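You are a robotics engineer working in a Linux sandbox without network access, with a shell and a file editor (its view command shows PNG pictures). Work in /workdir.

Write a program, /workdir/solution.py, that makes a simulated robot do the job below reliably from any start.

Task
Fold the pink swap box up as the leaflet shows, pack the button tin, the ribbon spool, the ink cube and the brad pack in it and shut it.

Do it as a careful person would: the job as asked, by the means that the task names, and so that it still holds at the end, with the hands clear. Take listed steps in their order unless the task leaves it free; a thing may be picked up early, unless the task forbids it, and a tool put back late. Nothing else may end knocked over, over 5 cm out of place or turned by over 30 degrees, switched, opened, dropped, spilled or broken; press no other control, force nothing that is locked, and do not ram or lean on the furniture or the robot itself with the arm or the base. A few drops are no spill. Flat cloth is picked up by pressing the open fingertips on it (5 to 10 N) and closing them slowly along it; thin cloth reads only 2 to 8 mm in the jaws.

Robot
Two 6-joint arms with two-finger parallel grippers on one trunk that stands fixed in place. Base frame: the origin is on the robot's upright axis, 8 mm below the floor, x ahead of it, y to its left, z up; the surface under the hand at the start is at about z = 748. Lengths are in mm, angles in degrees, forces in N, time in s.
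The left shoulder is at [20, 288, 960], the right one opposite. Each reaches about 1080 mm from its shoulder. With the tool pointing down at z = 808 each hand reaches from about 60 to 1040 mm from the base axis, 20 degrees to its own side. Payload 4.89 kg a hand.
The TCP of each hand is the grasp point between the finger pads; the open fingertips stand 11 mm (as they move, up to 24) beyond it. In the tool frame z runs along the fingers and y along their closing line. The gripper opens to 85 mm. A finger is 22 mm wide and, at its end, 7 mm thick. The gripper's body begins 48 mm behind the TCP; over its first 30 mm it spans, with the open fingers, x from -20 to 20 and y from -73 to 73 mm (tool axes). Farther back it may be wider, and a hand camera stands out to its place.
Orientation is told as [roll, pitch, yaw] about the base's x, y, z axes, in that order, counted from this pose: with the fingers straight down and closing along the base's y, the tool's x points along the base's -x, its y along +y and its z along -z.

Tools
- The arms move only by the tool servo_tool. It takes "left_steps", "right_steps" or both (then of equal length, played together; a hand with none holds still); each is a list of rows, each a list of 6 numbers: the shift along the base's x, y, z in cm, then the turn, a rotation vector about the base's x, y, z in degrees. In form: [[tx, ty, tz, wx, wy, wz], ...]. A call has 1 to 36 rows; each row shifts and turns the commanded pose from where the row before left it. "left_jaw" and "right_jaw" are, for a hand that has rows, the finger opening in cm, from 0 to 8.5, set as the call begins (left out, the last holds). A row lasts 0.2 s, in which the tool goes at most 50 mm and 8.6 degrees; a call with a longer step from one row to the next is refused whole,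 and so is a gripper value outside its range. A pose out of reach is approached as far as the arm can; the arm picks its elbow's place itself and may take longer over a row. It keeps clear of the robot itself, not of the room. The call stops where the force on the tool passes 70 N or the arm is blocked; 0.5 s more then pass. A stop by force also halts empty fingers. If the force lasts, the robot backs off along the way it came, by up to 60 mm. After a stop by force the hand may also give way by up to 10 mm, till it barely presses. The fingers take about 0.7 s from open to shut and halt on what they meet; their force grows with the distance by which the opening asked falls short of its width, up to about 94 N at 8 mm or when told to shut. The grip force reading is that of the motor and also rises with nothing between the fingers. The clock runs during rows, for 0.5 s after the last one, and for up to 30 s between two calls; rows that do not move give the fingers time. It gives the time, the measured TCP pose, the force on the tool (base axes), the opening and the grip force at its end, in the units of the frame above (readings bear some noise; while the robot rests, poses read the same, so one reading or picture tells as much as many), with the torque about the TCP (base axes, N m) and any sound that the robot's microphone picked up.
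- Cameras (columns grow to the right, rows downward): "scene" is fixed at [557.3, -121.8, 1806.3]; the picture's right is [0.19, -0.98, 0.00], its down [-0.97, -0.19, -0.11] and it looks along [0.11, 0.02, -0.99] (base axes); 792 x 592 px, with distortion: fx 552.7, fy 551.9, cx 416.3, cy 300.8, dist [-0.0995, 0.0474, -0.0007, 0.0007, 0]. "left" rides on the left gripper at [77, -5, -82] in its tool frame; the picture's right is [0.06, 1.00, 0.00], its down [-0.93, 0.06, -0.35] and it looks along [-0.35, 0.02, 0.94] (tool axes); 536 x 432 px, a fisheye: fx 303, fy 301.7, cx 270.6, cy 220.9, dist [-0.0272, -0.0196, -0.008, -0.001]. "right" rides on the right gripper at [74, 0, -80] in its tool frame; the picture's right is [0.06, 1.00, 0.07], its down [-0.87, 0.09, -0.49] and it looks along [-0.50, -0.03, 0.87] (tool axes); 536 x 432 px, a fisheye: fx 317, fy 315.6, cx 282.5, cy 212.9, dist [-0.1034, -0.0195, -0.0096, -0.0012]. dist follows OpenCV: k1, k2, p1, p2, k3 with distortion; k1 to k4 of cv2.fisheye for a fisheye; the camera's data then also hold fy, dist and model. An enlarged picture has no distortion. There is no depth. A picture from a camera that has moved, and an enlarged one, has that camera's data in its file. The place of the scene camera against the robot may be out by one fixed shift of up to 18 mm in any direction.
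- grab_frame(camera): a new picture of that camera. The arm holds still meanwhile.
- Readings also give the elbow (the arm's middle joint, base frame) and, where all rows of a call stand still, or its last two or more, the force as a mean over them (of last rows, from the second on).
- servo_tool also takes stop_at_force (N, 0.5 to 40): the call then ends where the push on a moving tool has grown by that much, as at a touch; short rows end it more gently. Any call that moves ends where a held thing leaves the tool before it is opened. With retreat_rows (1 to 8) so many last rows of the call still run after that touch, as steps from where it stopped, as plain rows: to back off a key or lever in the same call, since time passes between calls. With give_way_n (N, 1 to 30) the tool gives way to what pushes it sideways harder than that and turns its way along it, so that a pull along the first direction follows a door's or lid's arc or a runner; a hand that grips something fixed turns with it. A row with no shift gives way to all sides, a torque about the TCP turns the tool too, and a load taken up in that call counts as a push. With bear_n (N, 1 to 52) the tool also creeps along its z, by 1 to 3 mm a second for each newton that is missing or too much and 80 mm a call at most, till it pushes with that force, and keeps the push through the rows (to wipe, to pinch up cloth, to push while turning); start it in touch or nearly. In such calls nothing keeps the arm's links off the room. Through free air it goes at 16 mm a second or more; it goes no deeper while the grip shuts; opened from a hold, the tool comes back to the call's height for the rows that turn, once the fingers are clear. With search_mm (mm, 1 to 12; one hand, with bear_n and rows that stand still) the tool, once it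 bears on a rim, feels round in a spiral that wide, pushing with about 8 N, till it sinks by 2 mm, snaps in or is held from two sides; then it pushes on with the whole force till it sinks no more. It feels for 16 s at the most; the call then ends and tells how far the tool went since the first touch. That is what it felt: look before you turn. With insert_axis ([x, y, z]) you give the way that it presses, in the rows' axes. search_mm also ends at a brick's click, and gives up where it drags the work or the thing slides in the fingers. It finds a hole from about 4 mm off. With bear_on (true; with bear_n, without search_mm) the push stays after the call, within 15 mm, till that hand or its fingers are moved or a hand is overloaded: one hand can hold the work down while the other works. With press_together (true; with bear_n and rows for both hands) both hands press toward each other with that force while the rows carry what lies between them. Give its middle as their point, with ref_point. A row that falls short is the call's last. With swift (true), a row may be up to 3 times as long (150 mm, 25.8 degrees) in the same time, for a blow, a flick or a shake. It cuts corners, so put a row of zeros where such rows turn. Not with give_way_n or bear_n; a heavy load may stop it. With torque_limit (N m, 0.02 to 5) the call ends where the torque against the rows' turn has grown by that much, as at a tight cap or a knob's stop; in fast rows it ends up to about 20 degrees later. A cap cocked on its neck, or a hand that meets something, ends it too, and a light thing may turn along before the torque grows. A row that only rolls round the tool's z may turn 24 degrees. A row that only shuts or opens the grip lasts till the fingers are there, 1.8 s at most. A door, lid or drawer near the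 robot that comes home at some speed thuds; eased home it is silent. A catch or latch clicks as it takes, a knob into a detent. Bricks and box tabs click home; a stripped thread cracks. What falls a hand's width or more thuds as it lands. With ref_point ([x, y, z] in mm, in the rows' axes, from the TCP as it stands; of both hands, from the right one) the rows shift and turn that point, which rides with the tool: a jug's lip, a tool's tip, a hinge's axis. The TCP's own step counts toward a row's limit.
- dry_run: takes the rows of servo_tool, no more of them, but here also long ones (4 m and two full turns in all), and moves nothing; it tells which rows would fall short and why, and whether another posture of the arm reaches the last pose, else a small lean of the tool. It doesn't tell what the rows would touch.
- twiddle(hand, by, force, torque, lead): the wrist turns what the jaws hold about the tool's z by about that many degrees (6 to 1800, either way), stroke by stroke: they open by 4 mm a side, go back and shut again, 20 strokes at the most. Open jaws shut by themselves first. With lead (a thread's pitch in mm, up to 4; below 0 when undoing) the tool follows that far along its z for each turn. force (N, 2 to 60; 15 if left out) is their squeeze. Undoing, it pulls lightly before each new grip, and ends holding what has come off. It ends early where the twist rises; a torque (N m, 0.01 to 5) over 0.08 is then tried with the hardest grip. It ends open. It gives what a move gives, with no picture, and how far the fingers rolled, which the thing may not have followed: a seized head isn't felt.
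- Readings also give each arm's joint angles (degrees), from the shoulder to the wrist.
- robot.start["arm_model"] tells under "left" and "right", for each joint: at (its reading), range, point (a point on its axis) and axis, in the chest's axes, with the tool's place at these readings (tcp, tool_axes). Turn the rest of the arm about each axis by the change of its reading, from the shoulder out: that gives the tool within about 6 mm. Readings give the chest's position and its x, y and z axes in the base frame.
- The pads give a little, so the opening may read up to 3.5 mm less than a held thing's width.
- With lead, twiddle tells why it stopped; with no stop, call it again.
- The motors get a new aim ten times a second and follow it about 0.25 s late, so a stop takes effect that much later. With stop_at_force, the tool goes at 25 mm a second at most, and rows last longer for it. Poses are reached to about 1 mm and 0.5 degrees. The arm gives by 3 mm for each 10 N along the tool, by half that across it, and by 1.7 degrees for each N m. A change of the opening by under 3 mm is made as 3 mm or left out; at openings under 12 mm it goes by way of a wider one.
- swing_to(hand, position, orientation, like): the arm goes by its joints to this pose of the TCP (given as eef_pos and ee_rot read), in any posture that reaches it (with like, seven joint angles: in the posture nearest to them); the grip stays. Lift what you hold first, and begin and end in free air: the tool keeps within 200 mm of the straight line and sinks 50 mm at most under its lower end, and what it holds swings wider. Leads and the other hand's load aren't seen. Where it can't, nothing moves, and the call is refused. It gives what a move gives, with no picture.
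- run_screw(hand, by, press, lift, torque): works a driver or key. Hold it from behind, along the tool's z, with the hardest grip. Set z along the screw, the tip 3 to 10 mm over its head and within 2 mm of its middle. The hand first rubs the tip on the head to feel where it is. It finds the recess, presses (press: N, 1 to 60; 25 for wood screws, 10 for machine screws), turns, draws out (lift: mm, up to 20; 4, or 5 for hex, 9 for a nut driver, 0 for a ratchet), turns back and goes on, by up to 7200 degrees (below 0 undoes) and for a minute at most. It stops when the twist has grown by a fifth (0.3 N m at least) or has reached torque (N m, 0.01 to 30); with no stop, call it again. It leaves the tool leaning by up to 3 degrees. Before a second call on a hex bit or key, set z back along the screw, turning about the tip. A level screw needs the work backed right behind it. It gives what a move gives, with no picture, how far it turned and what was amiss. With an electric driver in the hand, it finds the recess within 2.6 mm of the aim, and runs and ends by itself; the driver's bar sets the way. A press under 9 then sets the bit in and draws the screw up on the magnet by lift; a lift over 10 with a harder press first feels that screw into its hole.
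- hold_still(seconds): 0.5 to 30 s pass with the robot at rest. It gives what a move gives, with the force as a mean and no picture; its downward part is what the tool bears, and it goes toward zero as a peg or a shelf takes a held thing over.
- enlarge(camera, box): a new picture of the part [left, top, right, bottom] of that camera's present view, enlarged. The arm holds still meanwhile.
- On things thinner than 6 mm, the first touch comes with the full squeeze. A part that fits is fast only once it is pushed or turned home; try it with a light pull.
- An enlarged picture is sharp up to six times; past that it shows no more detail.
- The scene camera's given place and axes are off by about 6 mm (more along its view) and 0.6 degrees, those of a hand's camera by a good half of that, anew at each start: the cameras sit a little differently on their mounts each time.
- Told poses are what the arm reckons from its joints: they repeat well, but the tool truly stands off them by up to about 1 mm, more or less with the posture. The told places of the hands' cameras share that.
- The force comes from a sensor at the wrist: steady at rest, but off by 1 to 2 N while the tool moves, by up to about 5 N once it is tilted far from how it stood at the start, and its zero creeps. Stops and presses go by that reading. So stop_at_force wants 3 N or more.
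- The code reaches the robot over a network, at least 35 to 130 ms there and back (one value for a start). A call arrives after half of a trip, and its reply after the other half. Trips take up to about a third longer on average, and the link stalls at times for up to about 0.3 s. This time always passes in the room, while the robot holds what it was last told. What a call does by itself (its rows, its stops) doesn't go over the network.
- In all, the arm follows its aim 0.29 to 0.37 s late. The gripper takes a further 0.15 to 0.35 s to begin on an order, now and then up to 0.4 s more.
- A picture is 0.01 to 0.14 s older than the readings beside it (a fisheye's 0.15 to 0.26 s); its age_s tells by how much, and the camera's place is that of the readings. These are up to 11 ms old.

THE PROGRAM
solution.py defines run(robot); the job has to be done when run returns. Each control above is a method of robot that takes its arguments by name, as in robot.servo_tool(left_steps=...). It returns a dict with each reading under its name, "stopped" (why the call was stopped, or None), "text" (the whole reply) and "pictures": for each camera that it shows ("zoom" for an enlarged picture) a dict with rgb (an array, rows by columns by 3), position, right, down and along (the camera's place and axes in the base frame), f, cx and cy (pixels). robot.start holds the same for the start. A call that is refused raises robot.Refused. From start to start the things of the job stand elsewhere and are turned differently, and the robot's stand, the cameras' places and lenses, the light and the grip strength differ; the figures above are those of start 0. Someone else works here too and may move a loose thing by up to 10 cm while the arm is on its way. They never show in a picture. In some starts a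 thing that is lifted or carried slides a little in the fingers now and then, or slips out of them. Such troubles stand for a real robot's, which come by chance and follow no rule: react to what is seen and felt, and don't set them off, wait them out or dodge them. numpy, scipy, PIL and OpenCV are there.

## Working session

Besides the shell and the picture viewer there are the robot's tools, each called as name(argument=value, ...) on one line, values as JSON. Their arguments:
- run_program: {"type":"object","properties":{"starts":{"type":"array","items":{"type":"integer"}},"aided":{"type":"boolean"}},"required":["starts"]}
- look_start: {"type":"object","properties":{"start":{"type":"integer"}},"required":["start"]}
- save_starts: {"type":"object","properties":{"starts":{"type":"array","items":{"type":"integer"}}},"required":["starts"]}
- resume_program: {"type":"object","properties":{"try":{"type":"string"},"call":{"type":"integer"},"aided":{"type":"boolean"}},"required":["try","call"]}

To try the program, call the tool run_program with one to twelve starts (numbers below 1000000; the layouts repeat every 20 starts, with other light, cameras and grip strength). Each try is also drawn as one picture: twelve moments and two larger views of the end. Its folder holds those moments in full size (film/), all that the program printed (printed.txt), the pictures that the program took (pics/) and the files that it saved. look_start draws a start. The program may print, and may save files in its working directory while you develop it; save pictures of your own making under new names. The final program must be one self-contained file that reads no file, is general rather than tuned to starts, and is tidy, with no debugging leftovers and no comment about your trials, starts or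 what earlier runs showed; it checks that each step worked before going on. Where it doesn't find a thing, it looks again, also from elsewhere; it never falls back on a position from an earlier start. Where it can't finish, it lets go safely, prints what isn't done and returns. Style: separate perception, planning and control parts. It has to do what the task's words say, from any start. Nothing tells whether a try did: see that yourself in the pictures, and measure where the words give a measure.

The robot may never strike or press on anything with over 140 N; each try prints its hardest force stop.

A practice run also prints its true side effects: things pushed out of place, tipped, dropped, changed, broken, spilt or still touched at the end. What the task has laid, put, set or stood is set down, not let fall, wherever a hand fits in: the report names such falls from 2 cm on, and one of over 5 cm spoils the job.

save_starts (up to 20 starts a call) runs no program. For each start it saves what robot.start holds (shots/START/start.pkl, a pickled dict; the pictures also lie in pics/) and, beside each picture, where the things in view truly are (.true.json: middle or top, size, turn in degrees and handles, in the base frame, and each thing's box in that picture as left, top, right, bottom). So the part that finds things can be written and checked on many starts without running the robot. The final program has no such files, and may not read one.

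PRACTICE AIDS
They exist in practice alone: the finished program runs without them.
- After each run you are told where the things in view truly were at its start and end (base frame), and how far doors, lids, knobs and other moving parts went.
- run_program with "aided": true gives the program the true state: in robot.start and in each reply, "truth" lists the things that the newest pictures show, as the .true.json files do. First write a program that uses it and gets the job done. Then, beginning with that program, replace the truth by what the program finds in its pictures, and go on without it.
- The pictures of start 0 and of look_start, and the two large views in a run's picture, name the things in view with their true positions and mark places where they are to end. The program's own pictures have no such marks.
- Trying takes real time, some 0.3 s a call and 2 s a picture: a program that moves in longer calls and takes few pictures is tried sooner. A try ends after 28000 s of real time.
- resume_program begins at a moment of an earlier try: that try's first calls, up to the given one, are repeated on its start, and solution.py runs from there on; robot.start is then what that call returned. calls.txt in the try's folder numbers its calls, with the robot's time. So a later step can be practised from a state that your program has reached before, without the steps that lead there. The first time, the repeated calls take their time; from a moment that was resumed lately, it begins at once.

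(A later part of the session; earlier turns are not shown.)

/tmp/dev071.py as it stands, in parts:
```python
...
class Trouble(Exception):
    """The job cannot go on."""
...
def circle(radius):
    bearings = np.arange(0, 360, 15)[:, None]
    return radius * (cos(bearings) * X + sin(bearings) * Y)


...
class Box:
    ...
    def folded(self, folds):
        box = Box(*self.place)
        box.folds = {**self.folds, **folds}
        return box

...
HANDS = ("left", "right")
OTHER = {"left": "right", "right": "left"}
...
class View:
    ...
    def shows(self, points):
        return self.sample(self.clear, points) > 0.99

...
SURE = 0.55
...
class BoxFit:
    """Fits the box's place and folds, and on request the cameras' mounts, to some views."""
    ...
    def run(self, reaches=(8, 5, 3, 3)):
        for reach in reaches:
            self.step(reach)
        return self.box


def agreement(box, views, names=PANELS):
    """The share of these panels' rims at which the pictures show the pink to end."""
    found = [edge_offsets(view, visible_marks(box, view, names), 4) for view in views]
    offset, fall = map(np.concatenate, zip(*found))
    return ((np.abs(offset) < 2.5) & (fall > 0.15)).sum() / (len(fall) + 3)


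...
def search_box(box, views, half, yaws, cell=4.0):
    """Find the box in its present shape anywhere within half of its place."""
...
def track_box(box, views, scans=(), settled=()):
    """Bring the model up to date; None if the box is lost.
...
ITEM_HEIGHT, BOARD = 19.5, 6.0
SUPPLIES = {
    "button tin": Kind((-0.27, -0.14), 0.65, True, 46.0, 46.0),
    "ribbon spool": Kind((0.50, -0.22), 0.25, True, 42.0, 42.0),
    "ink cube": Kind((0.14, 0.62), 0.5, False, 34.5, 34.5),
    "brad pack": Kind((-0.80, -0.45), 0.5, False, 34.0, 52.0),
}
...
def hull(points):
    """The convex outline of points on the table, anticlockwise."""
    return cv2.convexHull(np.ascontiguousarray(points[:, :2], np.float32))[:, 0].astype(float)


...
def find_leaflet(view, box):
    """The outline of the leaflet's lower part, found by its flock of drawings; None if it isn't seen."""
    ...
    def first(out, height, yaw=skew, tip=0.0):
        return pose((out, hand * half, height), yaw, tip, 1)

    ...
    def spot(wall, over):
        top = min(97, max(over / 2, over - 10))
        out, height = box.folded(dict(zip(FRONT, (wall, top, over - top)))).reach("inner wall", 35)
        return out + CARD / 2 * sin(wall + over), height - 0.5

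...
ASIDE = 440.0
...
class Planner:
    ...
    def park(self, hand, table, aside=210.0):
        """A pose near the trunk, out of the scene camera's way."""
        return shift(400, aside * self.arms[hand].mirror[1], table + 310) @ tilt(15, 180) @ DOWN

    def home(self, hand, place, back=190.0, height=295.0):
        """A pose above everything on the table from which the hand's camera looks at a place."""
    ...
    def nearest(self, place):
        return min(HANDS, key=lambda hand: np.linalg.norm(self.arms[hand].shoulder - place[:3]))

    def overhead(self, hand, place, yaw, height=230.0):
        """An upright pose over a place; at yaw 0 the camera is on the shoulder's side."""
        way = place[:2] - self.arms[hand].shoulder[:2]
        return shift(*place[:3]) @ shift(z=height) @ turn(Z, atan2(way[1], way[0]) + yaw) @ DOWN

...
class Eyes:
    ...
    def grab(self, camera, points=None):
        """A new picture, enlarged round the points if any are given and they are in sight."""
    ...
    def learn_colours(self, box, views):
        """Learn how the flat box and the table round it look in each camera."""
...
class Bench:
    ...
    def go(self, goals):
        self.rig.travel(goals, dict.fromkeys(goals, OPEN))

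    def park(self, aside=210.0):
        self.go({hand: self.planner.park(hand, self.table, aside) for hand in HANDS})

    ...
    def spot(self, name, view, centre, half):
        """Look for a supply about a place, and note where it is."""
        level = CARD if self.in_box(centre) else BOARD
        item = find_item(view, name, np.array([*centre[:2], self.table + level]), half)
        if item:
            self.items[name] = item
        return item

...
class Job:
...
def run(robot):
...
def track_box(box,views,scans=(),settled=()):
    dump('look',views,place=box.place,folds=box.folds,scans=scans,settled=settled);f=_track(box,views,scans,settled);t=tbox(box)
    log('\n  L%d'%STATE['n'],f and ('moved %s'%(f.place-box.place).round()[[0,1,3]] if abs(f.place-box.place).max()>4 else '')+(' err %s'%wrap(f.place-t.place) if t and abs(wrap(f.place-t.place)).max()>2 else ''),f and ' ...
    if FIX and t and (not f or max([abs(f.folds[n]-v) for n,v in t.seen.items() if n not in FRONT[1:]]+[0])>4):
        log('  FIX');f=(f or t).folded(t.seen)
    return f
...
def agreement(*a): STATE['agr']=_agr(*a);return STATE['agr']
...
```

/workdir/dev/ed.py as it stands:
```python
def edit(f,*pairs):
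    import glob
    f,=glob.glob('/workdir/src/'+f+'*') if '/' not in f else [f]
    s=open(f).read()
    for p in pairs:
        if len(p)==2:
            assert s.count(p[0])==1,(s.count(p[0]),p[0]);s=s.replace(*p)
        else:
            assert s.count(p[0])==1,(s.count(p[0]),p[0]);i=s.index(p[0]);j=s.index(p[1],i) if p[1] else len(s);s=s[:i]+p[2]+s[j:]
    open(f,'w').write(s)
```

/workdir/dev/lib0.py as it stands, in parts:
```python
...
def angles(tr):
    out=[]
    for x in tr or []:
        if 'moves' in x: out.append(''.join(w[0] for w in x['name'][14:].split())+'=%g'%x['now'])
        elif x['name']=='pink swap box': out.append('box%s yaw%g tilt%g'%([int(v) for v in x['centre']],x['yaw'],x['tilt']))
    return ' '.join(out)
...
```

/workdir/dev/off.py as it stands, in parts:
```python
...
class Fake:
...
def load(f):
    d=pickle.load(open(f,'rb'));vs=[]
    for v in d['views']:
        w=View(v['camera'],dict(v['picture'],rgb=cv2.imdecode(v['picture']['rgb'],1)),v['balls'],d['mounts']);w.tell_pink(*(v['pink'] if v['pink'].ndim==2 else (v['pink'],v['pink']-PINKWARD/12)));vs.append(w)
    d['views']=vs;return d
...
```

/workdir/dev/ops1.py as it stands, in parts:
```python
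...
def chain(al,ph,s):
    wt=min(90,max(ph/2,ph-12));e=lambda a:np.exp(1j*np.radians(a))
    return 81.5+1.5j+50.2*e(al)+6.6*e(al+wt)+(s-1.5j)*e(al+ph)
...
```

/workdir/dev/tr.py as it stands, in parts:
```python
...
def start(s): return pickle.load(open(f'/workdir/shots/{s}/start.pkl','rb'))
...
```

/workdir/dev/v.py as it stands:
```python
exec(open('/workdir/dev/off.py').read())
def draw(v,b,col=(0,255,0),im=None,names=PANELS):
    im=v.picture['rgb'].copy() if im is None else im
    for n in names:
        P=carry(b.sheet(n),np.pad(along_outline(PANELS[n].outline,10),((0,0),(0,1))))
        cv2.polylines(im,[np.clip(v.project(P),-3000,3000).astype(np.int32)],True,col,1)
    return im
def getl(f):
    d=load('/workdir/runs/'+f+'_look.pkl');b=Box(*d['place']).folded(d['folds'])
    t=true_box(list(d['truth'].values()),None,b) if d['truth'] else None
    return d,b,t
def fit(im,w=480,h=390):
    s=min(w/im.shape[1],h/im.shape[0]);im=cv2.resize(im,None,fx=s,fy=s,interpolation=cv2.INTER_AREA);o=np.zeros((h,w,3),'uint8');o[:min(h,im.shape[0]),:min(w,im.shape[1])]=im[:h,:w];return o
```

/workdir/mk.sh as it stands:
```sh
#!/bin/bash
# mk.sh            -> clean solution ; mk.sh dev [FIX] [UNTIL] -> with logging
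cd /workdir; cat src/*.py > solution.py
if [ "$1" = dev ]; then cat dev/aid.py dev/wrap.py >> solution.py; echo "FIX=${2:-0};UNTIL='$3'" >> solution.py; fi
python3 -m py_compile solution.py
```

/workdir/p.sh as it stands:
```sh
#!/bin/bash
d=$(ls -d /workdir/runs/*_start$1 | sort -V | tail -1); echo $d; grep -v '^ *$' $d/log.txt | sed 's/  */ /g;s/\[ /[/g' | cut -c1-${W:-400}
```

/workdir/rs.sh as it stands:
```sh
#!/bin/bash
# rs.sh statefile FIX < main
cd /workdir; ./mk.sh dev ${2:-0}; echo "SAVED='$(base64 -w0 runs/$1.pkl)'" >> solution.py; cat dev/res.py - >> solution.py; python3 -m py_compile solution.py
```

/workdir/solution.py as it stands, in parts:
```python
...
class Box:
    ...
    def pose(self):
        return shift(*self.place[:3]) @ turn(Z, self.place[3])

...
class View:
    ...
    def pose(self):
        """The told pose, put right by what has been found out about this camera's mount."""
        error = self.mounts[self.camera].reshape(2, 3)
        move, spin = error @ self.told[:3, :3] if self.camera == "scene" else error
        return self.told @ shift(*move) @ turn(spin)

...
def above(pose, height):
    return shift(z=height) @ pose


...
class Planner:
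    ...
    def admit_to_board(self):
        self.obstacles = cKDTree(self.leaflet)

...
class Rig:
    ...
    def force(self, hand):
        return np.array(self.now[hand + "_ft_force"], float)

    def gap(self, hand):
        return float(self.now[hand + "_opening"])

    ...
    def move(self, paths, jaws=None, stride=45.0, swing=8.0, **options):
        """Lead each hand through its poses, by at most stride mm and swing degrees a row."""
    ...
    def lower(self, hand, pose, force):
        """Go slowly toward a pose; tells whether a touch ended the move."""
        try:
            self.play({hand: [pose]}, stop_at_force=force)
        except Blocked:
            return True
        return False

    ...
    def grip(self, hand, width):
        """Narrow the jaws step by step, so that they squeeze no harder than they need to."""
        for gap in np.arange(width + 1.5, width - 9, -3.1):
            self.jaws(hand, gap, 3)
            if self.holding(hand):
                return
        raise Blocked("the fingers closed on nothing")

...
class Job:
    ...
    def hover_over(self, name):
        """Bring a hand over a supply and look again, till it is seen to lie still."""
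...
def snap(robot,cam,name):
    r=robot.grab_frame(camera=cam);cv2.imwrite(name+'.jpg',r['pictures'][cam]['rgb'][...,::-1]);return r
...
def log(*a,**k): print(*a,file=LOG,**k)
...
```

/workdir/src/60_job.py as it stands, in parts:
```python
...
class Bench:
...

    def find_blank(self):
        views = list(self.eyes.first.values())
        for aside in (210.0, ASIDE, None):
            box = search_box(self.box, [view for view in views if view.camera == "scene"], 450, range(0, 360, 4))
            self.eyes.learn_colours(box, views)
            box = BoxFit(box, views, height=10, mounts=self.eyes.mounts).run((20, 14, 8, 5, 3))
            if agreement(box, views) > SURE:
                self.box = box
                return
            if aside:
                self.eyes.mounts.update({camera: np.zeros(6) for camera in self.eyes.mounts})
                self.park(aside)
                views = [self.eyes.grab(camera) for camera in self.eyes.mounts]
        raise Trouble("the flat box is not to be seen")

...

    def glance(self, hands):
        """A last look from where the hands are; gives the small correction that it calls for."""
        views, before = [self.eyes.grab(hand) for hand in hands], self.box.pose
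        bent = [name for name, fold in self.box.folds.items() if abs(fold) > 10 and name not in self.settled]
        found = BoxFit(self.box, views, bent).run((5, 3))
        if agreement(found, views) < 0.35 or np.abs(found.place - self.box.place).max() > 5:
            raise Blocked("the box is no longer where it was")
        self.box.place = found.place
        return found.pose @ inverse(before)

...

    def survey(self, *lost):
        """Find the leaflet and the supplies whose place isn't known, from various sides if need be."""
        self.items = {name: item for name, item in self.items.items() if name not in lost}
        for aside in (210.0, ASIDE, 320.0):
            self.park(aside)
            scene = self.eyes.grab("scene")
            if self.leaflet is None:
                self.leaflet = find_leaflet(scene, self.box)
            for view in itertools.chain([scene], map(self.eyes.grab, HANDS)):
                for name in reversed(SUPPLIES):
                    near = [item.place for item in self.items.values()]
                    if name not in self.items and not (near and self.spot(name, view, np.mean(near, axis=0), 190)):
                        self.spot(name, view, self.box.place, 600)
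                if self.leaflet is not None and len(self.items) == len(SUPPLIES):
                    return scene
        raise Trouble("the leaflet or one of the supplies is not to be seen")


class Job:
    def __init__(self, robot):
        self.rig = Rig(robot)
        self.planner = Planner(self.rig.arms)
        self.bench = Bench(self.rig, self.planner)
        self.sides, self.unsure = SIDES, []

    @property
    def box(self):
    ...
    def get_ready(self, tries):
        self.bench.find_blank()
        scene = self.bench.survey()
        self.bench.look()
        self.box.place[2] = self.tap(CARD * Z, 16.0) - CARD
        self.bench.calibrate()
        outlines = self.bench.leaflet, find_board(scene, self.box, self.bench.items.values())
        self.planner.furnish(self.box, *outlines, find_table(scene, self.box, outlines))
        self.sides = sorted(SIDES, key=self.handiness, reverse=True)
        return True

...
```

View /workdir/dev/m.png

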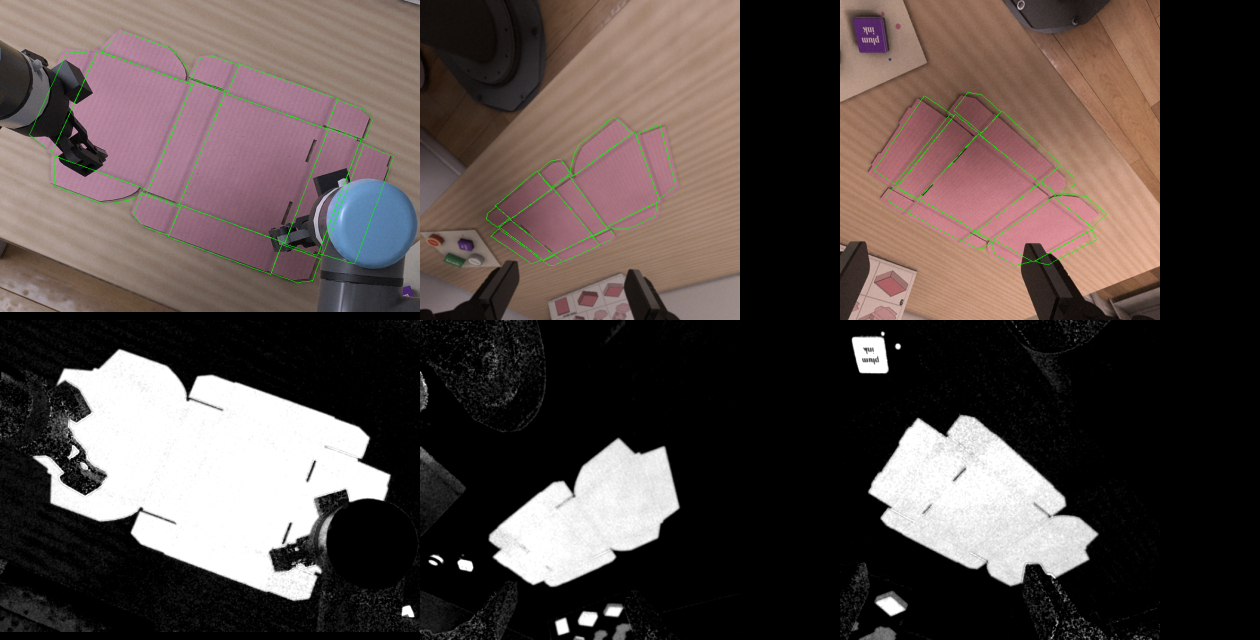

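```bash
cd /workdir && python3 - <<'E'
exec(open('dev/v.py').read())
np.set_printoptions(precision=1)
for r in sorted(glob.glob('runs/071_*')):
    fs=sorted(glob.glob(r+'/*_look.pkl'))
    a,b=(pickle.load(open(f,'rb'))['mounts'] for f in (fs[0],fs[-1]))
    print(r[-2:],*['%s %s -> %s'%(c[0],a[c],b[c]) for c in ('left','right','scene')])
E
cat dev/t_all.py; ls runs/071_start41/pics | head -20
```

```text
26 l [-0.3  1.3  3.8  0.1  0.2 -0.2] -> [ 3.   0.3  6.9  0.2  0.2 -0.1] r [ 1.1 -0.5 -3.7 -0.1  0.3  0.1] -> [ 5.  -1.8 -4.5 -0.   0.1  0.2] s [-4.3 -4.6  1.3  0.7 -0.5 -0.2] -> [-3.8  1.  -1.4  0.6 -0.4 -0.2]
41 l [ 5.3  2.3 -1.9 -0.2  0.2  0.1] -> [ 5.3  2.3 -1.9 -0.2  0.2  0.1] r [-4.6 -0.4  2.9  0.1 -0.5 -0. ] -> [-4.6 -0.4  2.9  0.1 -0.5 -0. ] s [-7.7 -3.6  6.1 -0.8  0.3  0.1] -> [-7.7 -3.6  6.1 -0.8  0.3  0.1]
42 l [ 1.6 -0.   3.5 -0.2 -0.2 -0.4] -> [ 3.2 -0.4  0.   0.1 -0.  -0.6] r [-1.6 -0.3 -2.5  0.1  0.  -0. ] -> [ 0.9 -1.2 -5.7  0.2  0.1 -0.4] s [-3.1  1.7  6.6 -0.6 -0.2 -0.4] -> [-3.2  0.2  6.7 -0.4 -0.1 -0.1]
43 l [-0.9 -1.4  1.4  0.1 -0.3  0.1] -> [ 5.2 -0.8  1.8  0.1 -0.6  0.1] r [-0.1  0.3 -0.1 -0.   0.  -0. ] -> [ 3.2  2.4  2.7  0.1  0.3 -0. ] s [ 2.7  4.1 10.2  0.  -0.1  0.3] -> [ 3.2  8.9  8.1  0.1 -0.1  0.3]
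50 l [-0.5  2.5  0.7  0.1  0.  -0.1] -> [ 0.2  3.4  3.8  0.1 -0.   0.1] r [ 2.5 -1.8 -2.3  0.1  0.1 -0. ] -> [ 2.8  2.3 -4.4  0.2 -0.3 -0.1] s [ -0.3 -10.5   0.9  -0.4  -0.2   0.2] -> [ 1.5 -8.   0.5 -0.4 -0.1  0.1]
51 l [-0.4 -0.4  1.4 -0.   0.2 -0. ] -> [-0.1 -2.6  4.5  0.  -0.  -0.3] r [ 0.1 -0.2 -1.5 -0.4  0.1  0.2] -> [-0.1 -2.8 -2.5 -0.4 -0.2  0.1] s [ 2.9  1.4  3.8  0.2 -0.6  0.3] -> [ 4.5 -0.2  0.6  0.1 -0.5  0.4]
52 l [ 0.   0.2 -1.3  0.2 -0.  -0.2] -> [ 0.8  1.4 -1.   0.1 -0.2 -0.2] r [ 1.1  1.   0.6 -0.1  0.1  0.1] -> [-0.3  0.6 -0.3 -0.2  0.1  0.1] s [-3.8 -5.  -2.2 -0.2  0.4 -0.4] -> [-3.1 -5.4  0.7 -0.2  0.4 -0.4]
53 l [-0.2  0.6  3.  -0.2  0.1 -0.1] -> [ 1.9 -2.3  5.5 -0.3  0.2 -0.2] r [ 1.5 -2.1 -1.6  0.1  0.2 -0.2] -> [ 1.9 -4.2 -1.2  0.1  0.2 -0.2] s [ 2.9 -6.4  6.7 -0.   0.  -0.7] -> [ 2.2 -2.4  4.1 -0.   0.  -0.5]
54 l [ 0.5 -2.2  3.3  0.3 -0.1  0.1] -> [ 2.1 -4.1  2.5  0.4 -0.   0.2] r [-1.5  0.1 -4.   0.1  0.1 -0.2] -> [-0.8 -4.4 -5.8 -0.1 -0.1 -0.2] s [ 8.5  6.6 -0.8  0.4 -0.4 -0. ] -> [ 8.   7.6 -0.4  0.4 -0.3  0.1]
55 l [ 1.1 -1.8 -1.3 -0.2  0.2 -0. ] -> [ 0.8  1.  -1.5  0.1  0.   0.1] r [ 1.2  1.3 -0.2  0.  -0.1  0.1] -> [ 1.2  0.  -0.6 -0.1 -0.3  0.2] s [  4.4 -12.4  -1.6   0.5   0.3   0.1] -> [  6.4 -13.5  -1.1   0.5   0.3   0. ]
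exec(open('/workdir/dev/off.py').read())
from multiprocessing import Pool
def one(n):
    job=Job(Fake(tr.start(n)));b=job.bench;t=true_box(list(tr.truth(n).values()))
    try: b.find_blank()
    except Exception as e: return n,None
    v=b.eyes.first['scene'];L=find_leaflet(v,b.box);T=tr.truth(n);its=[Item(k,np.array([*T[k]['centre'][:2],b.table+6]),T[k]['yaw']) for k in SUPPLIES if k in T]
    G=find_table(v,b.box,(L,find_board(v,b.box,its))) if L is not None and its else None
    ar=lambda o:0 if o is None else round(cv2.contourArea(o.astype('f4'))/1000)
    return n,(round(agreement(b.box,list(b.eyes.first.values())),2),ar(L),ar(G))
R=dict(Pool(2).map(one,sorted(int(os.path.basename(d)) for d in glob.glob('shots/*'))));pickle.dump(R,open(sys.argv[1],'wb'))
if sys.argv[2:]:
    O=pickle.load(open(sys.argv[2],'rb'))
    for n in R:
        if not R[n] or not O[n] or (abs(np.subtract(R[n],O[n]))>(.06,8,15)).any(): print(n,np.array(O[n]).tolist(),np.array(R[n]).tolist())
print('agr min',min(r[0] for r in R.values() if r),'no leaflet',[n for n,r in R.items() if not r or not r[1]])
000_left.json
000_left.png
000_right.json
000_right.png
000_scene.json
000_scene.png
002_scene.json
002_scene.png
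003_left.json
003_left.png
005_right.json
005_right.png
008_zoom.json
008_zoom.png
009_zoom.json
009_zoom.png
010_zoom.json
010_zoom.png
017_zoom.json
017_zoom.png
```

save_starts(starts=[41,43,51,55])

```text
shots/41: start.pkl, pics/000_scene.true.json, pics/000_right.true.json, pics/000_left.true.json
shots/43: start.pkl, pics/000_scene.true.json, pics/000_right.true.json, pics/000_left.true.json
shots/51: start.pkl, pics/000_scene.true.json, pics/000_right.true.json, pics/000_left.true.json
shots/55: start.pkl, pics/000_scene.true.json, pics/000_right.true.json, pics/000_left.true.json
```

```bash
cd /workdir && cat src/22_seethings.py; grep -n "item.pkl" -B8 -A3 /tmp/dev071.py | cut -c1-260 | tail -16; python3 - <<'E'
import cv2,numpy as np
I=[cv2.imread('/workdir/runs/071_start41/pics/%s.png'%n) for n in ('002_scene','003_left','005_right')]
o=np.zeros((592,792+368,3),'uint8');o[:,:792]=I[0];o[:296,792:]=cv2.resize(I[1],(368,296));o[296:,792:]=cv2.resize(I[2],(368,296));cv2.imwrite('/workdir/dev/m.png',o)
E
```

```text
# ======================================================================================
# Perception: the supplies, their board and the leaflet
# ======================================================================================
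# A tint is a chroma less that of the card in the same camera, which cancels the colour cast.

Kind = namedtuple("Kind", "tint cover round width length")
Item = namedtuple("Item", "name place yaw")
ITEM_HEIGHT, BOARD = 19.5, 6.0
SUPPLIES = {
    "button tin": Kind((-0.27, -0.14), 0.65, True, 46.0, 46.0),
    "ribbon spool": Kind((0.50, -0.22), 0.25, True, 42.0, 42.0),
    "ink cube": Kind((0.14, 0.62), 0.5, False, 34.5, 34.5),
    "brad pack": Kind((-0.80, -0.45), 0.5, False, 34.0, 52.0),
}
OTHER_TINTS = (0.0, 0.0), (0.22, 0.04), (-0.14, -0.27), (-0.15, -0.45), (0.05, -0.35)


def colour_masks(tints):
    """For each supply, where its tint is the nearest of all known ones."""
    known = np.array([kind.tint for kind in SUPPLIES.values()] + list(OTHER_TINTS), np.float32)
    nearest = ((tints[..., None, :] - known) ** 2).sum(axis=-1).argmin(axis=-1)
    return {name: nearest == index for index, name in enumerate(SUPPLIES)}


def roundness(rgb, diameter, cell):
    """How well edges on all sides of each cell make up a circle of about this size."""
    dx, dy = np.gradient(blur(np.log(rgb + 6), 1.0 / cell), cell, axis=(0, 1))
    power = (dx * dx + dy * dy).sum(axis=-1) + 0.04 ** 2
    straight, skew = (dx * dx - dy * dy).sum(axis=-1) / power, (2 * dx * dy).sum(axis=-1) / power
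    x, y, _ = np.moveaxis(level_grid(np.zeros(3), 30, cell), -1, 0)
    bearing, best = atan2(y, x), 0.0
    for radius in diameter * np.array([0.37, 0.41, 0.45, 0.49, 0.53]):
        arcs = [np.exp(-0.5 * ((np.hypot(x, y) - radius) / 1.1) ** 2) * (cos(bearing - middle) > 0.8)
                for middle in range(0, 360, 45)]
        parts = np.array([correlate(straight, arc * cos(2 * bearing) / arc.sum())
                          + correlate(skew, arc * sin(2 * bearing) / arc.sum()) for arc in arcs])
        best = np.maximum(best, parts.mean(axis=0) - parts.std(axis=0))
    return best


def find_item(view, name, centre, half):
    """Look for a supply whose foot is about level with the centre; None if it isn't seen."""
    kind, cell = SUPPLIES[name], 1.0 if half < 200 else 1.5
    rise = ITEM_HEIGHT * Z * (1.0 if kind.round else 0.5)
    grid = level_grid(centre + rise, half + 30, cell)
    coloured = colour_masks(blur(view.sample(view.chroma, grid), 1.0) - view.pink)[name]
    seen = ndimage.minimum_filter(view.shows(grid), int(kind.length / cell), mode="constant")
    share = ndimage.uniform_filter(coloured.astype(np.float32), int(0.75 * kind.width / cell)) * seen
    if kind.round:
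        score = roundness(view.sample(view.rgb, grid), kind.width, cell) * (share > kind.cover)
        return Item(name, grid[peak(score)] - rise, 0.0) if score.max() > 0.3 else None
    if share.max() < kind.cover:
        return None
    patch = ndimage.binary_opening(coloured, iterations=2)
    patch &= np.linalg.norm(grid - grid[peak(share)], axis=-1) < 0.9 * kind.length
    middle, (length, width), yaw = cv2.minAreaRect(grid[patch][:, :2].astype(np.float32))
    return Item(name, np.array([*middle, centre[2]]), yaw + 90 * (width > length))


def item_points(item):
    """Points round a supply's top edge."""
    kind = SUPPLIES[item.name]
    square = along_outline([(1, 1, 0), (-1, 1, 0), (-1, -1, 0), (1, -1, 0)], 0.3)
    rim = (circle(1.0) if kind.round else square) * (kind.length / 2, kind.width / 2, 0)
    return carry(shift(*item.place) @ turn(Z, item.yaw), rim + ITEM_HEIGHT * Z)


def hull(points):
    """The convex outline of points on the table, anticlockwise."""
    return cv2.convexHull(np.ascontiguousarray(points[:, :2], np.float32))[:, 0].astype(float)


def ground_under(view, box, spots, reach=65.0):
    """The outline of the plain surface on which some spots are seen."""
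    grid = level_grid((*spots.mean(axis=0)[:2], box.place[2]), 330, 3.0)
    around = carry(box.pose, circle(1.0) * (220, 320, 0) + 70 * Y)
    wood = np.median(view.sample(view.rgb, around)[view.shows(around)], axis=0)
    rgb, seen, away = blur(view.sample(view.rgb, grid), 1.0), view.shows(grid), outside(hull(spots), grid)
    looks = np.dstack([chroma(rgb), 0.15 * np.log(rgb[..., 1] + 6)])
    near = looks[seen & (away < 8)]
    ground = np.median(near[near[:, 2] > np.median(near[:, 2])], axis=0)
    table = np.append(chroma(wood), 0.15 * np.log(wood[1] + 6))
    like = np.linalg.norm(looks - ground, axis=-1) < 0.8 * np.linalg.norm(looks - table, axis=-1)
    like = ndimage.binary_closing(like & seen & (away < reach), iterations=2)
    parts = ndimage.label(ndimage.binary_opening(like, iterations=3) | (away < 8))[0]
    return hull(grid[parts == parts[peak(-away)]])


def drawings(view, box, level):
    """The pink patches that have pale paper all round them, each as points on the table's plane."""
    grid = level_grid(box.place[:3], 660, 3.0)
    card = cKDTree(view.cast(box.points(), box.place[2]))
    pinkness = view.sample(view.pinkness, grid) * view.shows(grid)
    light = view.sample(view.rgb, grid)[..., 1]
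    parts = ndimage.label(ndimage.binary_opening(ndimage.binary_closing(pinkness > level)))[0]
    areas = np.bincount(parts.ravel())
    for label in np.flatnonzero((areas > 140) & (areas < 1660)):
        patch = parts == label
        ring = ndimage.binary_dilation(patch, iterations=5) & ~ndimage.binary_dilation(patch, iterations=2)
        on_paper = np.median(pinkness[ring]) < 0.38 and np.median(light[ring]) > 1.25 * np.median(light[patch])
        if on_paper and card.query(grid[patch].mean(axis=0))[0] > 20:
            yield grid[patch]


def find_leaflet(view, box):
    """The outline of the leaflet's lower part, found by its flock of drawings; None if it isn't seen."""
    for level in (0.7, 0.45):
        patches = list(drawings(view, box, level))
        middles = np.reshape([patch.mean(axis=0) for patch in patches], (-1, 3))
        linked = np.linalg.matrix_power(np.linalg.norm(middles - middles[:, None], axis=-1) < 175, 6)
        flock = max((np.vstack(list(itertools.compress(patches, row))) for row in linked), key=len, default=[])
        if len(flock) > 850:
            return ground_under(view, box, flock)
    return None


def find_board(view, box, items):
    spots = np.vstack([item_points(item) for item in items])
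    middle = np.mean([item.place for item in items], axis=0)
    return hull(np.vstack([ground_under(view, box, spots), (middle + circle(90.0))[:, :2]]))


def find_table(view, box, outlines):
    """The outline of the table between the things on it; the flat box may overhang its edge."""
    grid = level_grid(box.place[:3], 600, 4.0)
    depth = -outside(hull(np.vstack([*outlines, box.points()[:, :2]])), grid)
    sure = depth > 48
    slope = np.gradient(np.log(blur(view.sample(view.rgb, grid), 2.0) + 6), axis=(0, 1))
    plain = (np.hypot(*slope).max(axis=-1) < 0.02) & (view.sample(view.pinkness, grid) < 0.6)
    parts = ndimage.label(ndimage.binary_opening(plain & view.shows(grid), iterations=3))[0]
    top = np.isin(parts, np.flatnonzero(np.bincount(parts[sure])[1:] > 60) + 1)
    return hull(grid[(depth > 0) & (outside(hull(grid[top | sure]), grid) < 8)])
```

View /workdir/dev/m.png

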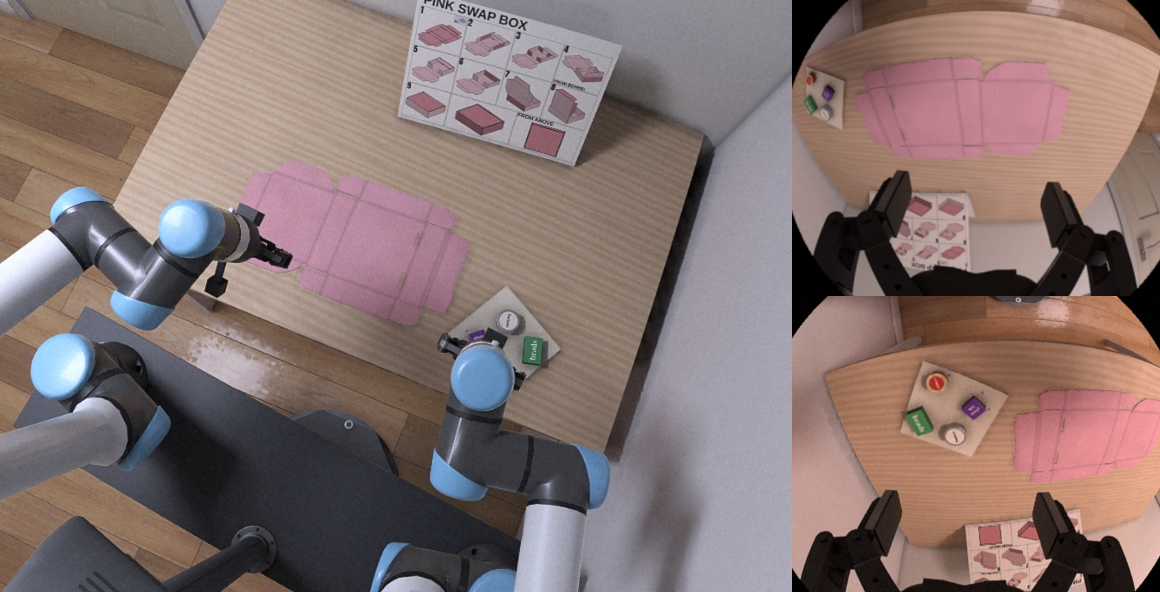

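```bash
cd /workdir && python3 - <<'E'
exec(open('dev/ed.py').read())
edit('60',('    def find_blank(self):','    def glance','''    def pictures(self, points, margin=45.0, hands=HANDS, back=190.0, height=295.0):
        """Views of some points from the scene camera and from the hands' lookouts."""
        self.go({hand: self.planner.home(hand, self.box.place, back, height) for hand in hands})
        around = (points[::5, None] + circle(margin)).reshape(-1, 3)
        return [self.eyes.grab(camera, around) for camera in ("scene", *hands)]

    def align(self, box, views, doubt):
        """Fit the flat box and the cameras' mounts; doubt is how far off the table's height may be."""
        self.eyes.learn_colours(box, views)
        return BoxFit(box, views, height=doubt, mounts=self.eyes.mounts).run((20, 14, 8, 5, 3, 3))

    def find_blank(self, doubt, views=()):
        """Search the table for the flat box; new pictures are taken with the arms out of the way."""
        for aside in (320.0, 210.0, ASIDE):
            if not views:
                self.park(aside)
                views = [self.eyes.grab(camera) for camera in self.eyes.mounts]
            self.eyes.mounts.update({camera: np.zeros(6) for camera in self.eyes.mounts})
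            scene = [view for view in views if view.camera == "scene"]
            box = self.align(search_box(self.box, scene, 450, range(0, 360, 4)), views, doubt)
            if agreement(box, views) > SURE:
                self.box = box
                return
            views = ()
        raise Trouble("the flat box is not to be seen")

    def calibrate(self, doubt, *yaws):
        """Learn how the cameras sit, from views of the blank; one hand also looks down at each yaw."""
        for _ in range(3):
            hand, views = self.planner.nearest(self.box.place), self.pictures(self.box.points())
            for yaw in yaws:
                self.go({hand: self.planner.overhead(hand, self.box.place, yaw),
                         OTHER[hand]: self.planner.home(OTHER[hand], self.box.place, 330)})
                views.append(self.eyes.grab(hand))
            box = self.align(self.box, views, doubt)
            if min(agreement(box, [view]) for view in views) > SURE:
                self.box = box
                return
            self.find_blank(doubt)
        raise Trouble("the cameras do not agree on where the box is")

    def look(self, *scans, hands=HANDS, back=190.0):
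        """Measure the box anew, from farther off if the first pictures do not show it."""
        extremes = [{name: angles[end] for ranges in scans for name, angles in ranges.items()}
                    for end in (0, -1)]
        points = np.vstack([self.box.folded(folds).points() for folds in ({}, *extremes)])
        for farther, margin in ((0, 45.0), (90, 150.0), (200, 200.0)):
            views = self.pictures(points, margin, hands, back + farther, 295 + farther / 3)
            found = track_box(self.box, views, scans, self.settled)
            if found:
                self.box = found
                return views
        raise Trouble("the box is not to be seen")

'''),
('    def survey(self, *lost):','class Job:','''    def haunts(self, name):
        """Where to look for a supply: from where it was to the box, else by the others, else anywhere."""
        if name in self.items:
            last, box = self.items[name].place, self.box.place[:3]
            return (last, 190), ((last + box) / 2, np.linalg.norm(last - box) / 2 + 200)
        if self.items:
            return [(item.place, 190) for item in self.items.values()]
        return [] if SUPPLIES[name].round else [(self.box.place, 600)]

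    def survey(self, *names):
        """Find the leaflet and these supplies, from various sides if need be; gives the scene view."""
        for aside in (210.0, ASIDE, 320.0):
            self.park(aside)
            scene = self.eyes.grab("scene")
            if self.leaflet is None:
                self.leaflet = find_leaflet(scene, self.box)
            for view in itertools.chain([scene], map(self.eyes.grab, HANDS)):
                names = [name for name in names
                         if not any(self.spot(name, view, *haunt) for haunt in self.haunts(name))]
                if self.leaflet is not None and not names:
                    return scene
        raise Trouble("the leaflet or one of the supplies is not to be seen")


'''),
('''        self.bench.find_blank()
        scene = self.bench.survey()
        self.bench.look()
''','''        self.bench.find_blank(10.0, [] if tries else list(self.bench.eyes.first.values()))
        self.bench.calibrate(10.0)
'''),
('''        self.bench.calibrate()
''','''        self.bench.calibrate(0.3, -85, 85)
        scene = self.bench.survey(*reversed(SUPPLIES))
        self.bench.look()
'''))
edit('22',('''    seen = ndimage.minimum_filter(view.shows(grid), int(kind.length / cell), mode="constant")
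''','''    seen = view.shows(grid) & (grid[..., 0] > STAND_FRONT)
    seen = ndimage.minimum_filter(seen, int(kind.length / cell), mode="constant")
'''),('ITEM_HEIGHT, BOARD = 19.5, 6.0\n','ITEM_HEIGHT, BOARD = 19.5, 6.0\nSTAND_FRONT = 180.0\n'),
('''    near = looks[seen & (away < 8)]
''','''    near = looks[seen & (away < 8)]
    if len(near) < 50:
        return hull(spots)
'''))
E
grep -n "find_blank\|survey\|calibrate" dev/*.py mk.sh | cut -c1-170
```

```text
dev/mock2.py:32:    m=Mock(n);job=m.job=Job(m);b=job.bench;T=tr.truth(n);b.find_blank();first=b.eyes.first['scene'];out=[]
dev/mock2.py:35:    def survey(*a):
dev/mock2.py:42:    b.survey=survey;b.calibrate=cal
dev/t3.py:5:    job=Job(Fake(tr.start(n)));b=job.bench;b.find_blank();S.append((str(n),b.eyes.first['scene'],b.box))
dev/t3.py:10:        job=Job(Fake(tr.start(n)));job.bench.find_blank();S.append((f[5:8]+'_%d'%n,d['views'][0],job.box))
dev/t_all.py:5:    try: b.find_blank()
```

```bash
cd /workdir && sed -i 's/b\.find_blank()/b.find_blank(10.0,list(b.eyes.first.values()))/' dev/mock2.py dev/t_all.py dev/t3.py && sed -n 30,48p dev/mock2.py | cut -c1-220; python3 - <<'E'
exec(open('dev/v.py').read())
for r in sorted(glob.glob('runs/071_*')):
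    n=int(r[-2:]);f=sorted(glob.glob(r+'/*_look.pkl'))[0][5:-9]
    d,b,t=getl(f);job=Job(Fake(tr.start(n%20)));B=job.bench;B.eyes.mounts=d['mounts']
    box=B.align(b,d['views'],10.0)
    print(n,(box.place-t.place+180)%360-180,[round(agreement(box,[v]),2).item() for v in d['views']],d['mounts']['left'],d['mounts']['right'])
E
```

```text
    def hold_still(s,seconds): s.r['t']+=seconds;return dict(s.r)
def go(n):
    m=Mock(n);job=m.job=Job(m);b=job.bench;T=tr.truth(n);b.find_blank(10.0,list(b.eyes.first.values()));first=b.eyes.first['scene'];out=[]
    def grab(*a): m.pics+=1;return first
    b.eyes.grab=grab;G=globals();G['track_box']=lambda box,*a:box;b.glance=lambda h:np.eye(4)
    def survey(*a):
        b.park();b.leaflet=find_leaflet(first,b.box)
        for k in SUPPLIES: b.items[k]=Item(k,np.array([*T[k]['centre'][:2],b.table+6]),T[k]['yaw'])
        return first
    def cal():
        h=job.planner.nearest(b.box.place);b.look()
        for y in (-85,85): b.go({h:job.planner.overhead(h,b.box.place,y),OTHER[h]:job.planner.home(OTHER[h],b.box.place,330)})
    b.survey=survey;b.calibrate=cal
    def spot(k,v,c,half): b.items[k]=b.items[k]._replace(place=np.array([*c[:2],b.table+6]));return b.items[k]
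    b.spot=spot;R=job.rig;R.heard='click';R.feel=lambda *a:np.zeros(3);R.holding=lambda h:True;R.gap=lambda h:max(2.9,m.r[h+'_opening'])
    R.press=lambda h,p,d:R.move({h:[p]});R.tow=lambda h,w,f:(R.move({h:w}),w[-1])[1]
    for nm in ('take_places','make_room','spin'):
        def w(f,nm):
            def g(*a):
26 [-0.2  0.7  2.5  0. ] [0.95, 0.93, 0.95] [ 3.3  1.4  5.2  0.2  0.2 -0.2] [ 3.  -1.  -4.9 -0.1  0.3  0.1]
41 [ 1.3 -0.2 -0.2 -0.1] [0.97, 0.96, 0.95] [ 0.8  1.1  1.7 -0.   0.1 -0.1] [1.3 0.5 0.1 0.2 0.2 0.2]
42 [ 1.5 -1.5 -2.1 -0.2] [0.98, 0.96, 0.93] [ 3.5 -1.4  3.5  0.  -0.1 -0.3] [ 0.2 -1.1 -4.3  0.2 -0.  -0.2]
43 [-2.  -4.2  0.9 -0.2] [0.93, 0.94, 0.93] [-0.8 -0.3  2.3  0.  -0.2  0.1] [ 0.6  0.  -0.9  0.2  0.2 -0.1]
50 [-1.7  2.6 -1.3 -0.1] [0.97, 0.93, 0.96] [ 1.1  1.2  2.8  0.2  0.  -0. ] [ 3.6  0.1 -2.1 -0.1 -0.  -0.2]
51 [0.5 3.6 1.9 0.1] [0.94, 0.95, 0.96] [ 0.7 -1.2  1.6  0.1  0.1 -0.1] [ 0.7 -0.  -2.4 -0.5 -0.2  0.1]
52 [-0.6 -0.2 -1.5 -0. ] [0.95, 0.94, 0.95] [ 0.3 -0.2 -0.8  0.2 -0.1 -0.2] [-0.3  0.5  1.  -0.   0.2  0. ]
53 [-1.2  1.3  2.5 -0.1] [0.94, 0.94, 0.96] [ 3.6 -0.2  2.8 -0.2  0.1 -0.2] [ 2.8 -2.  -2.9  0.1  0.2 -0.2]
54 [1.8 0.1 0.5 0. ] [0.95, 0.96, 0.95] [ 2.8 -3.2  2.1  0.4  0.   0.1] [-1.1 -1.6 -5.7 -0.   0.  -0.2]
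55 [-0.5  0.9 -1.1  0.2] [0.98, 0.97, 0.93] [-0.1 -0.4 -1.   0.1  0.3  0.1] [ 1.8  0.6  0.8 -0.1 -0.2 -0. ]
```

```bash
cd /workdir && ./rs.sh 071_start55/state_252 <<'E'
def main(job):
    R=job.rig;job.planner.admit_to_board();name='button tin'
    hand,route=job.hover_over(name);start,take=route['take'].poses
    R.move({hand:[start]*2},{hand:route['take'].gap});R.lower(hand,take,6.0);R.grip(hand,46)
    def st(k):
        r=snap(R.robot,hand,'g%s'%k);t=[x for x in r['truth'] if x['name']==name]
        log('\n',k,R.pose(hand)[:3,3],R.gap(hand),R.now[hand+'_grasp_force'],R.force(hand),t and (t[0]['centre'],t[0]['size'],t[0].get('tilt')),R.now['stopped'])
    log(take.round(2));st(0)
    for k,h in enumerate((5,12,20,30,45,60)):
        R.move({hand:[above(take,h)]});st(k+1)
E
tail -1 solution.py
```

```text
        R.move({hand:[above(take,h)]});st(k+1)
```

resume_program(try="071_start55", call=252, aided=true)

```text
start 55: the program ran to its end; ended at 529 s after 21 calls; force stops 0; side effects: swap tin is still touched; picture: runs/073_start55/film.png
truly, at the start (base frame, mm): pink swap box middle [671.0, 24.0, 739.0], turned 20.0 degrees; button tin middle [696.0, -286.0, 753.0], turned 78.0 degrees; pink swap box inside top [670.0, 26.0, 740.0], turned 20.0 degrees; ribbon spool middle [559.0, -368.0, 753.0], turned 149.0 degrees; ink cube middle [594.0, -254.0, 753.0], turned -5.0 degrees; brad pack middle [645.0, -361.0, 752.0], turned -37.0 degrees; pink swap box left side middle [561.0, -15.0, 739.0], turned to 0.0 degrees (shut 90.0, open 0.0); supplies board middle [628.0, -326.0, 740.0], turned 166.0 degrees; pink swap box left back ear middle [526.0, 85.0, 739.0], turned to 0.0 degrees (shut 90.0, open 0.0); pink swap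 box left front ear middle [597.0, -116.0, 739.0], turned to -0.0 degrees (shut 90.0, open 0.0); pink swap box back wall middle [635.0, 125.0, 739.0], turned to -0.0 degrees (shut 90.0, open 0.0); pink swap box front wall middle [707.0, -77.0, 739.0], turned to -0.0 degrees (shut 90.0, open 0.0); pink swap box wall top middle [716.0, -103.0, 739.0], turned to -0.0 degrees (shut 90.0, open 0.0); pink swap box left lid wing middle [500.0, 188.0, 739.0], turned to 0.0 degrees (shut 90.0, open 0.0); pink swap box inner wall middle [726.0, -130.0, 739.0], turned to -0.0 degrees (shut 90.0, open 0.0); pink swap box lid middle [601.0, 220.0, 739.0], turned to 0.0 degrees (shut 90.0, open 0.0)
truly, at the end (base frame, mm): pink swap box middle [676.0, 28.0, 739.0], turned -27.0 degrees; button tin middle [693.0, -284.0, 807.0], turned 79.0 degrees; pink swap box inside top [677.0, 30.0, 740.0], turned -27.0 degrees; ribbon spool middle [559.0, -368.0, 753.0], turned 149.0 degrees; ink cube middle [594.0, -254.0, 753.0], turned -5.0 degrees; brad pack middle [645.0, -361.0, 752.0], turned -37.0 degrees; supplies board middle [628.0, -326.0, 740.0], turned 166.0 degrees; pink swap box right front ear middle [695.0, -70.0, 763.0], turned to 89.6 degrees (shut 90.0, open 0.0); pink swap box wall top middle [640.0, -42.0, 789.0], turned to 90.6 degrees (shut 90.0, open 0.0); pink swap box front wall middle [639.0, -45.0, 764.0], turned to 89.4 degrees (shut 90.0, open 0.0); pink swap box inner wall middle [642.0, -39.0, 764.0], turned to 88.6 degrees (shut 90.0, open 0.0); pink swap box right side middle [757.0, -13.0, 764.0], turned to 91.1 degrees (shut 90.0, open 0.0); pink swap box left front ear middle [586.0, -14.0, 763.0], turned to 89.6 degrees (shut 90.0, open 0.0); pink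 swap box right back ear middle [768.0, 70.0, 763.0], turned to 87.2 degrees (shut 90.0, open 0.0); pink swap box left side middle [595.0, 69.0, 764.0], turned to 91.4 degrees (shut 90.0, open 0.0); pink swap box back wall middle [723.0, 120.0, 751.0], turned to 28.9 degrees (shut 90.0, open 0.0)
truly, parts that move: pink swap box left side turns from 90 (shut) to 0 (open) degrees: 0 at the start, 0 to 159.6 on the way, 91.4 at the end; pink swap box left back ear turns from 90 (shut) to 0 (open) degrees: 0 at the start, -74.2 to 150.7 on the way, 88.4 at the end; pink swap box left front ear turns from 90 (shut) to 0 (open) degrees: -0 at the start, -74.2 to 151 on the way, 89.6 at the end; pink swap box back wall turns from 90 (shut) to 0 (open) degrees: -0 at the start, -0.5 to 84.9 on the way, 28.9 at the end; pink swap box front wall turns from 90 (shut) to 0 (open) degrees: -0 at the start, -0 to 90.5 on the way, 89.4 at the end; pink swap box wall top turns from 90 (shut) to 0 (open) degrees: -0 at the start, -0 to 97.8 on the way, 90.6 at the end; pink swap box left lid wing turns from 90 (shut) to 0 (open) degrees: 0 at the start, 0 to 165.2 on the way, 96.7 at the end; pink swap box inner wall turns from 90 (shut) to 0 (open) degrees: -0 at the start, -0 to 110.1 on the way, 88.6 at the end
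```

```bash
cd /workdir && W=1500 ./p.sh 55
```

```text
/workdir/runs/073_start55
 I1 but [-3.2 0.9] lower False 1.0mm g47.2/0N g46.0/51N[[-0.5 -0.9 0. 692.8]
 [-0.9 0.5 0. -285.1]
 [0. 0. -1. 767.7]
 [0. 0. 0. 1. ]]
 0 [692.6 -285.2 768.9] 46.0 51.2 [0.2 -0.5 2.5] ([693.0, -284.0, 753.0], [46.0, 46.0, 19.0], 0) None
 STOP@9 stopped in row 1 (right hand): the held thing left the tool; the commanded pose is now the measured one []
 1 [692.5 -285.1 773.3] 46.4 15.6 [-0.3 -0.7 0.5] ([693.0, -284.0, 753.0], [46.0, 46.0, 19.0], 0) None
 2 [692.3 -284.8 779.2] 46.4 15.2 [0.2 -0.2 0.2] ([693.0, -284.0, 759.0], [46.0, 46.0, 19.0], 1) None
 3 [693.1 -284.6 788.2] 46.4 16.0 [0.1 -0.5 -0.2] ([693.0, -284.0, 768.0], [46.0, 46.0, 19.0], 1) None
 4 [692.3 -284.8 797.4] 46.4 15.8 [0.4 -0.3 -0.3] ([693.0, -284.0, 777.0], [46.0, 46.0, 19.0], 0) None
 5 [692.5 -284.7 813.2] 46.4 16.0 [0.5 -0.1 0.2] ([693.0, -284.0, 793.0], [46.0, 46.0, 19.0], 0) None
 6 [692.1 -284.6 827.6] 46.4 15.9 [0.2 0.2 -0.4] ([693.0, -284.0, 807.0], [46.0, 46.0, 19.0], 0) None
```

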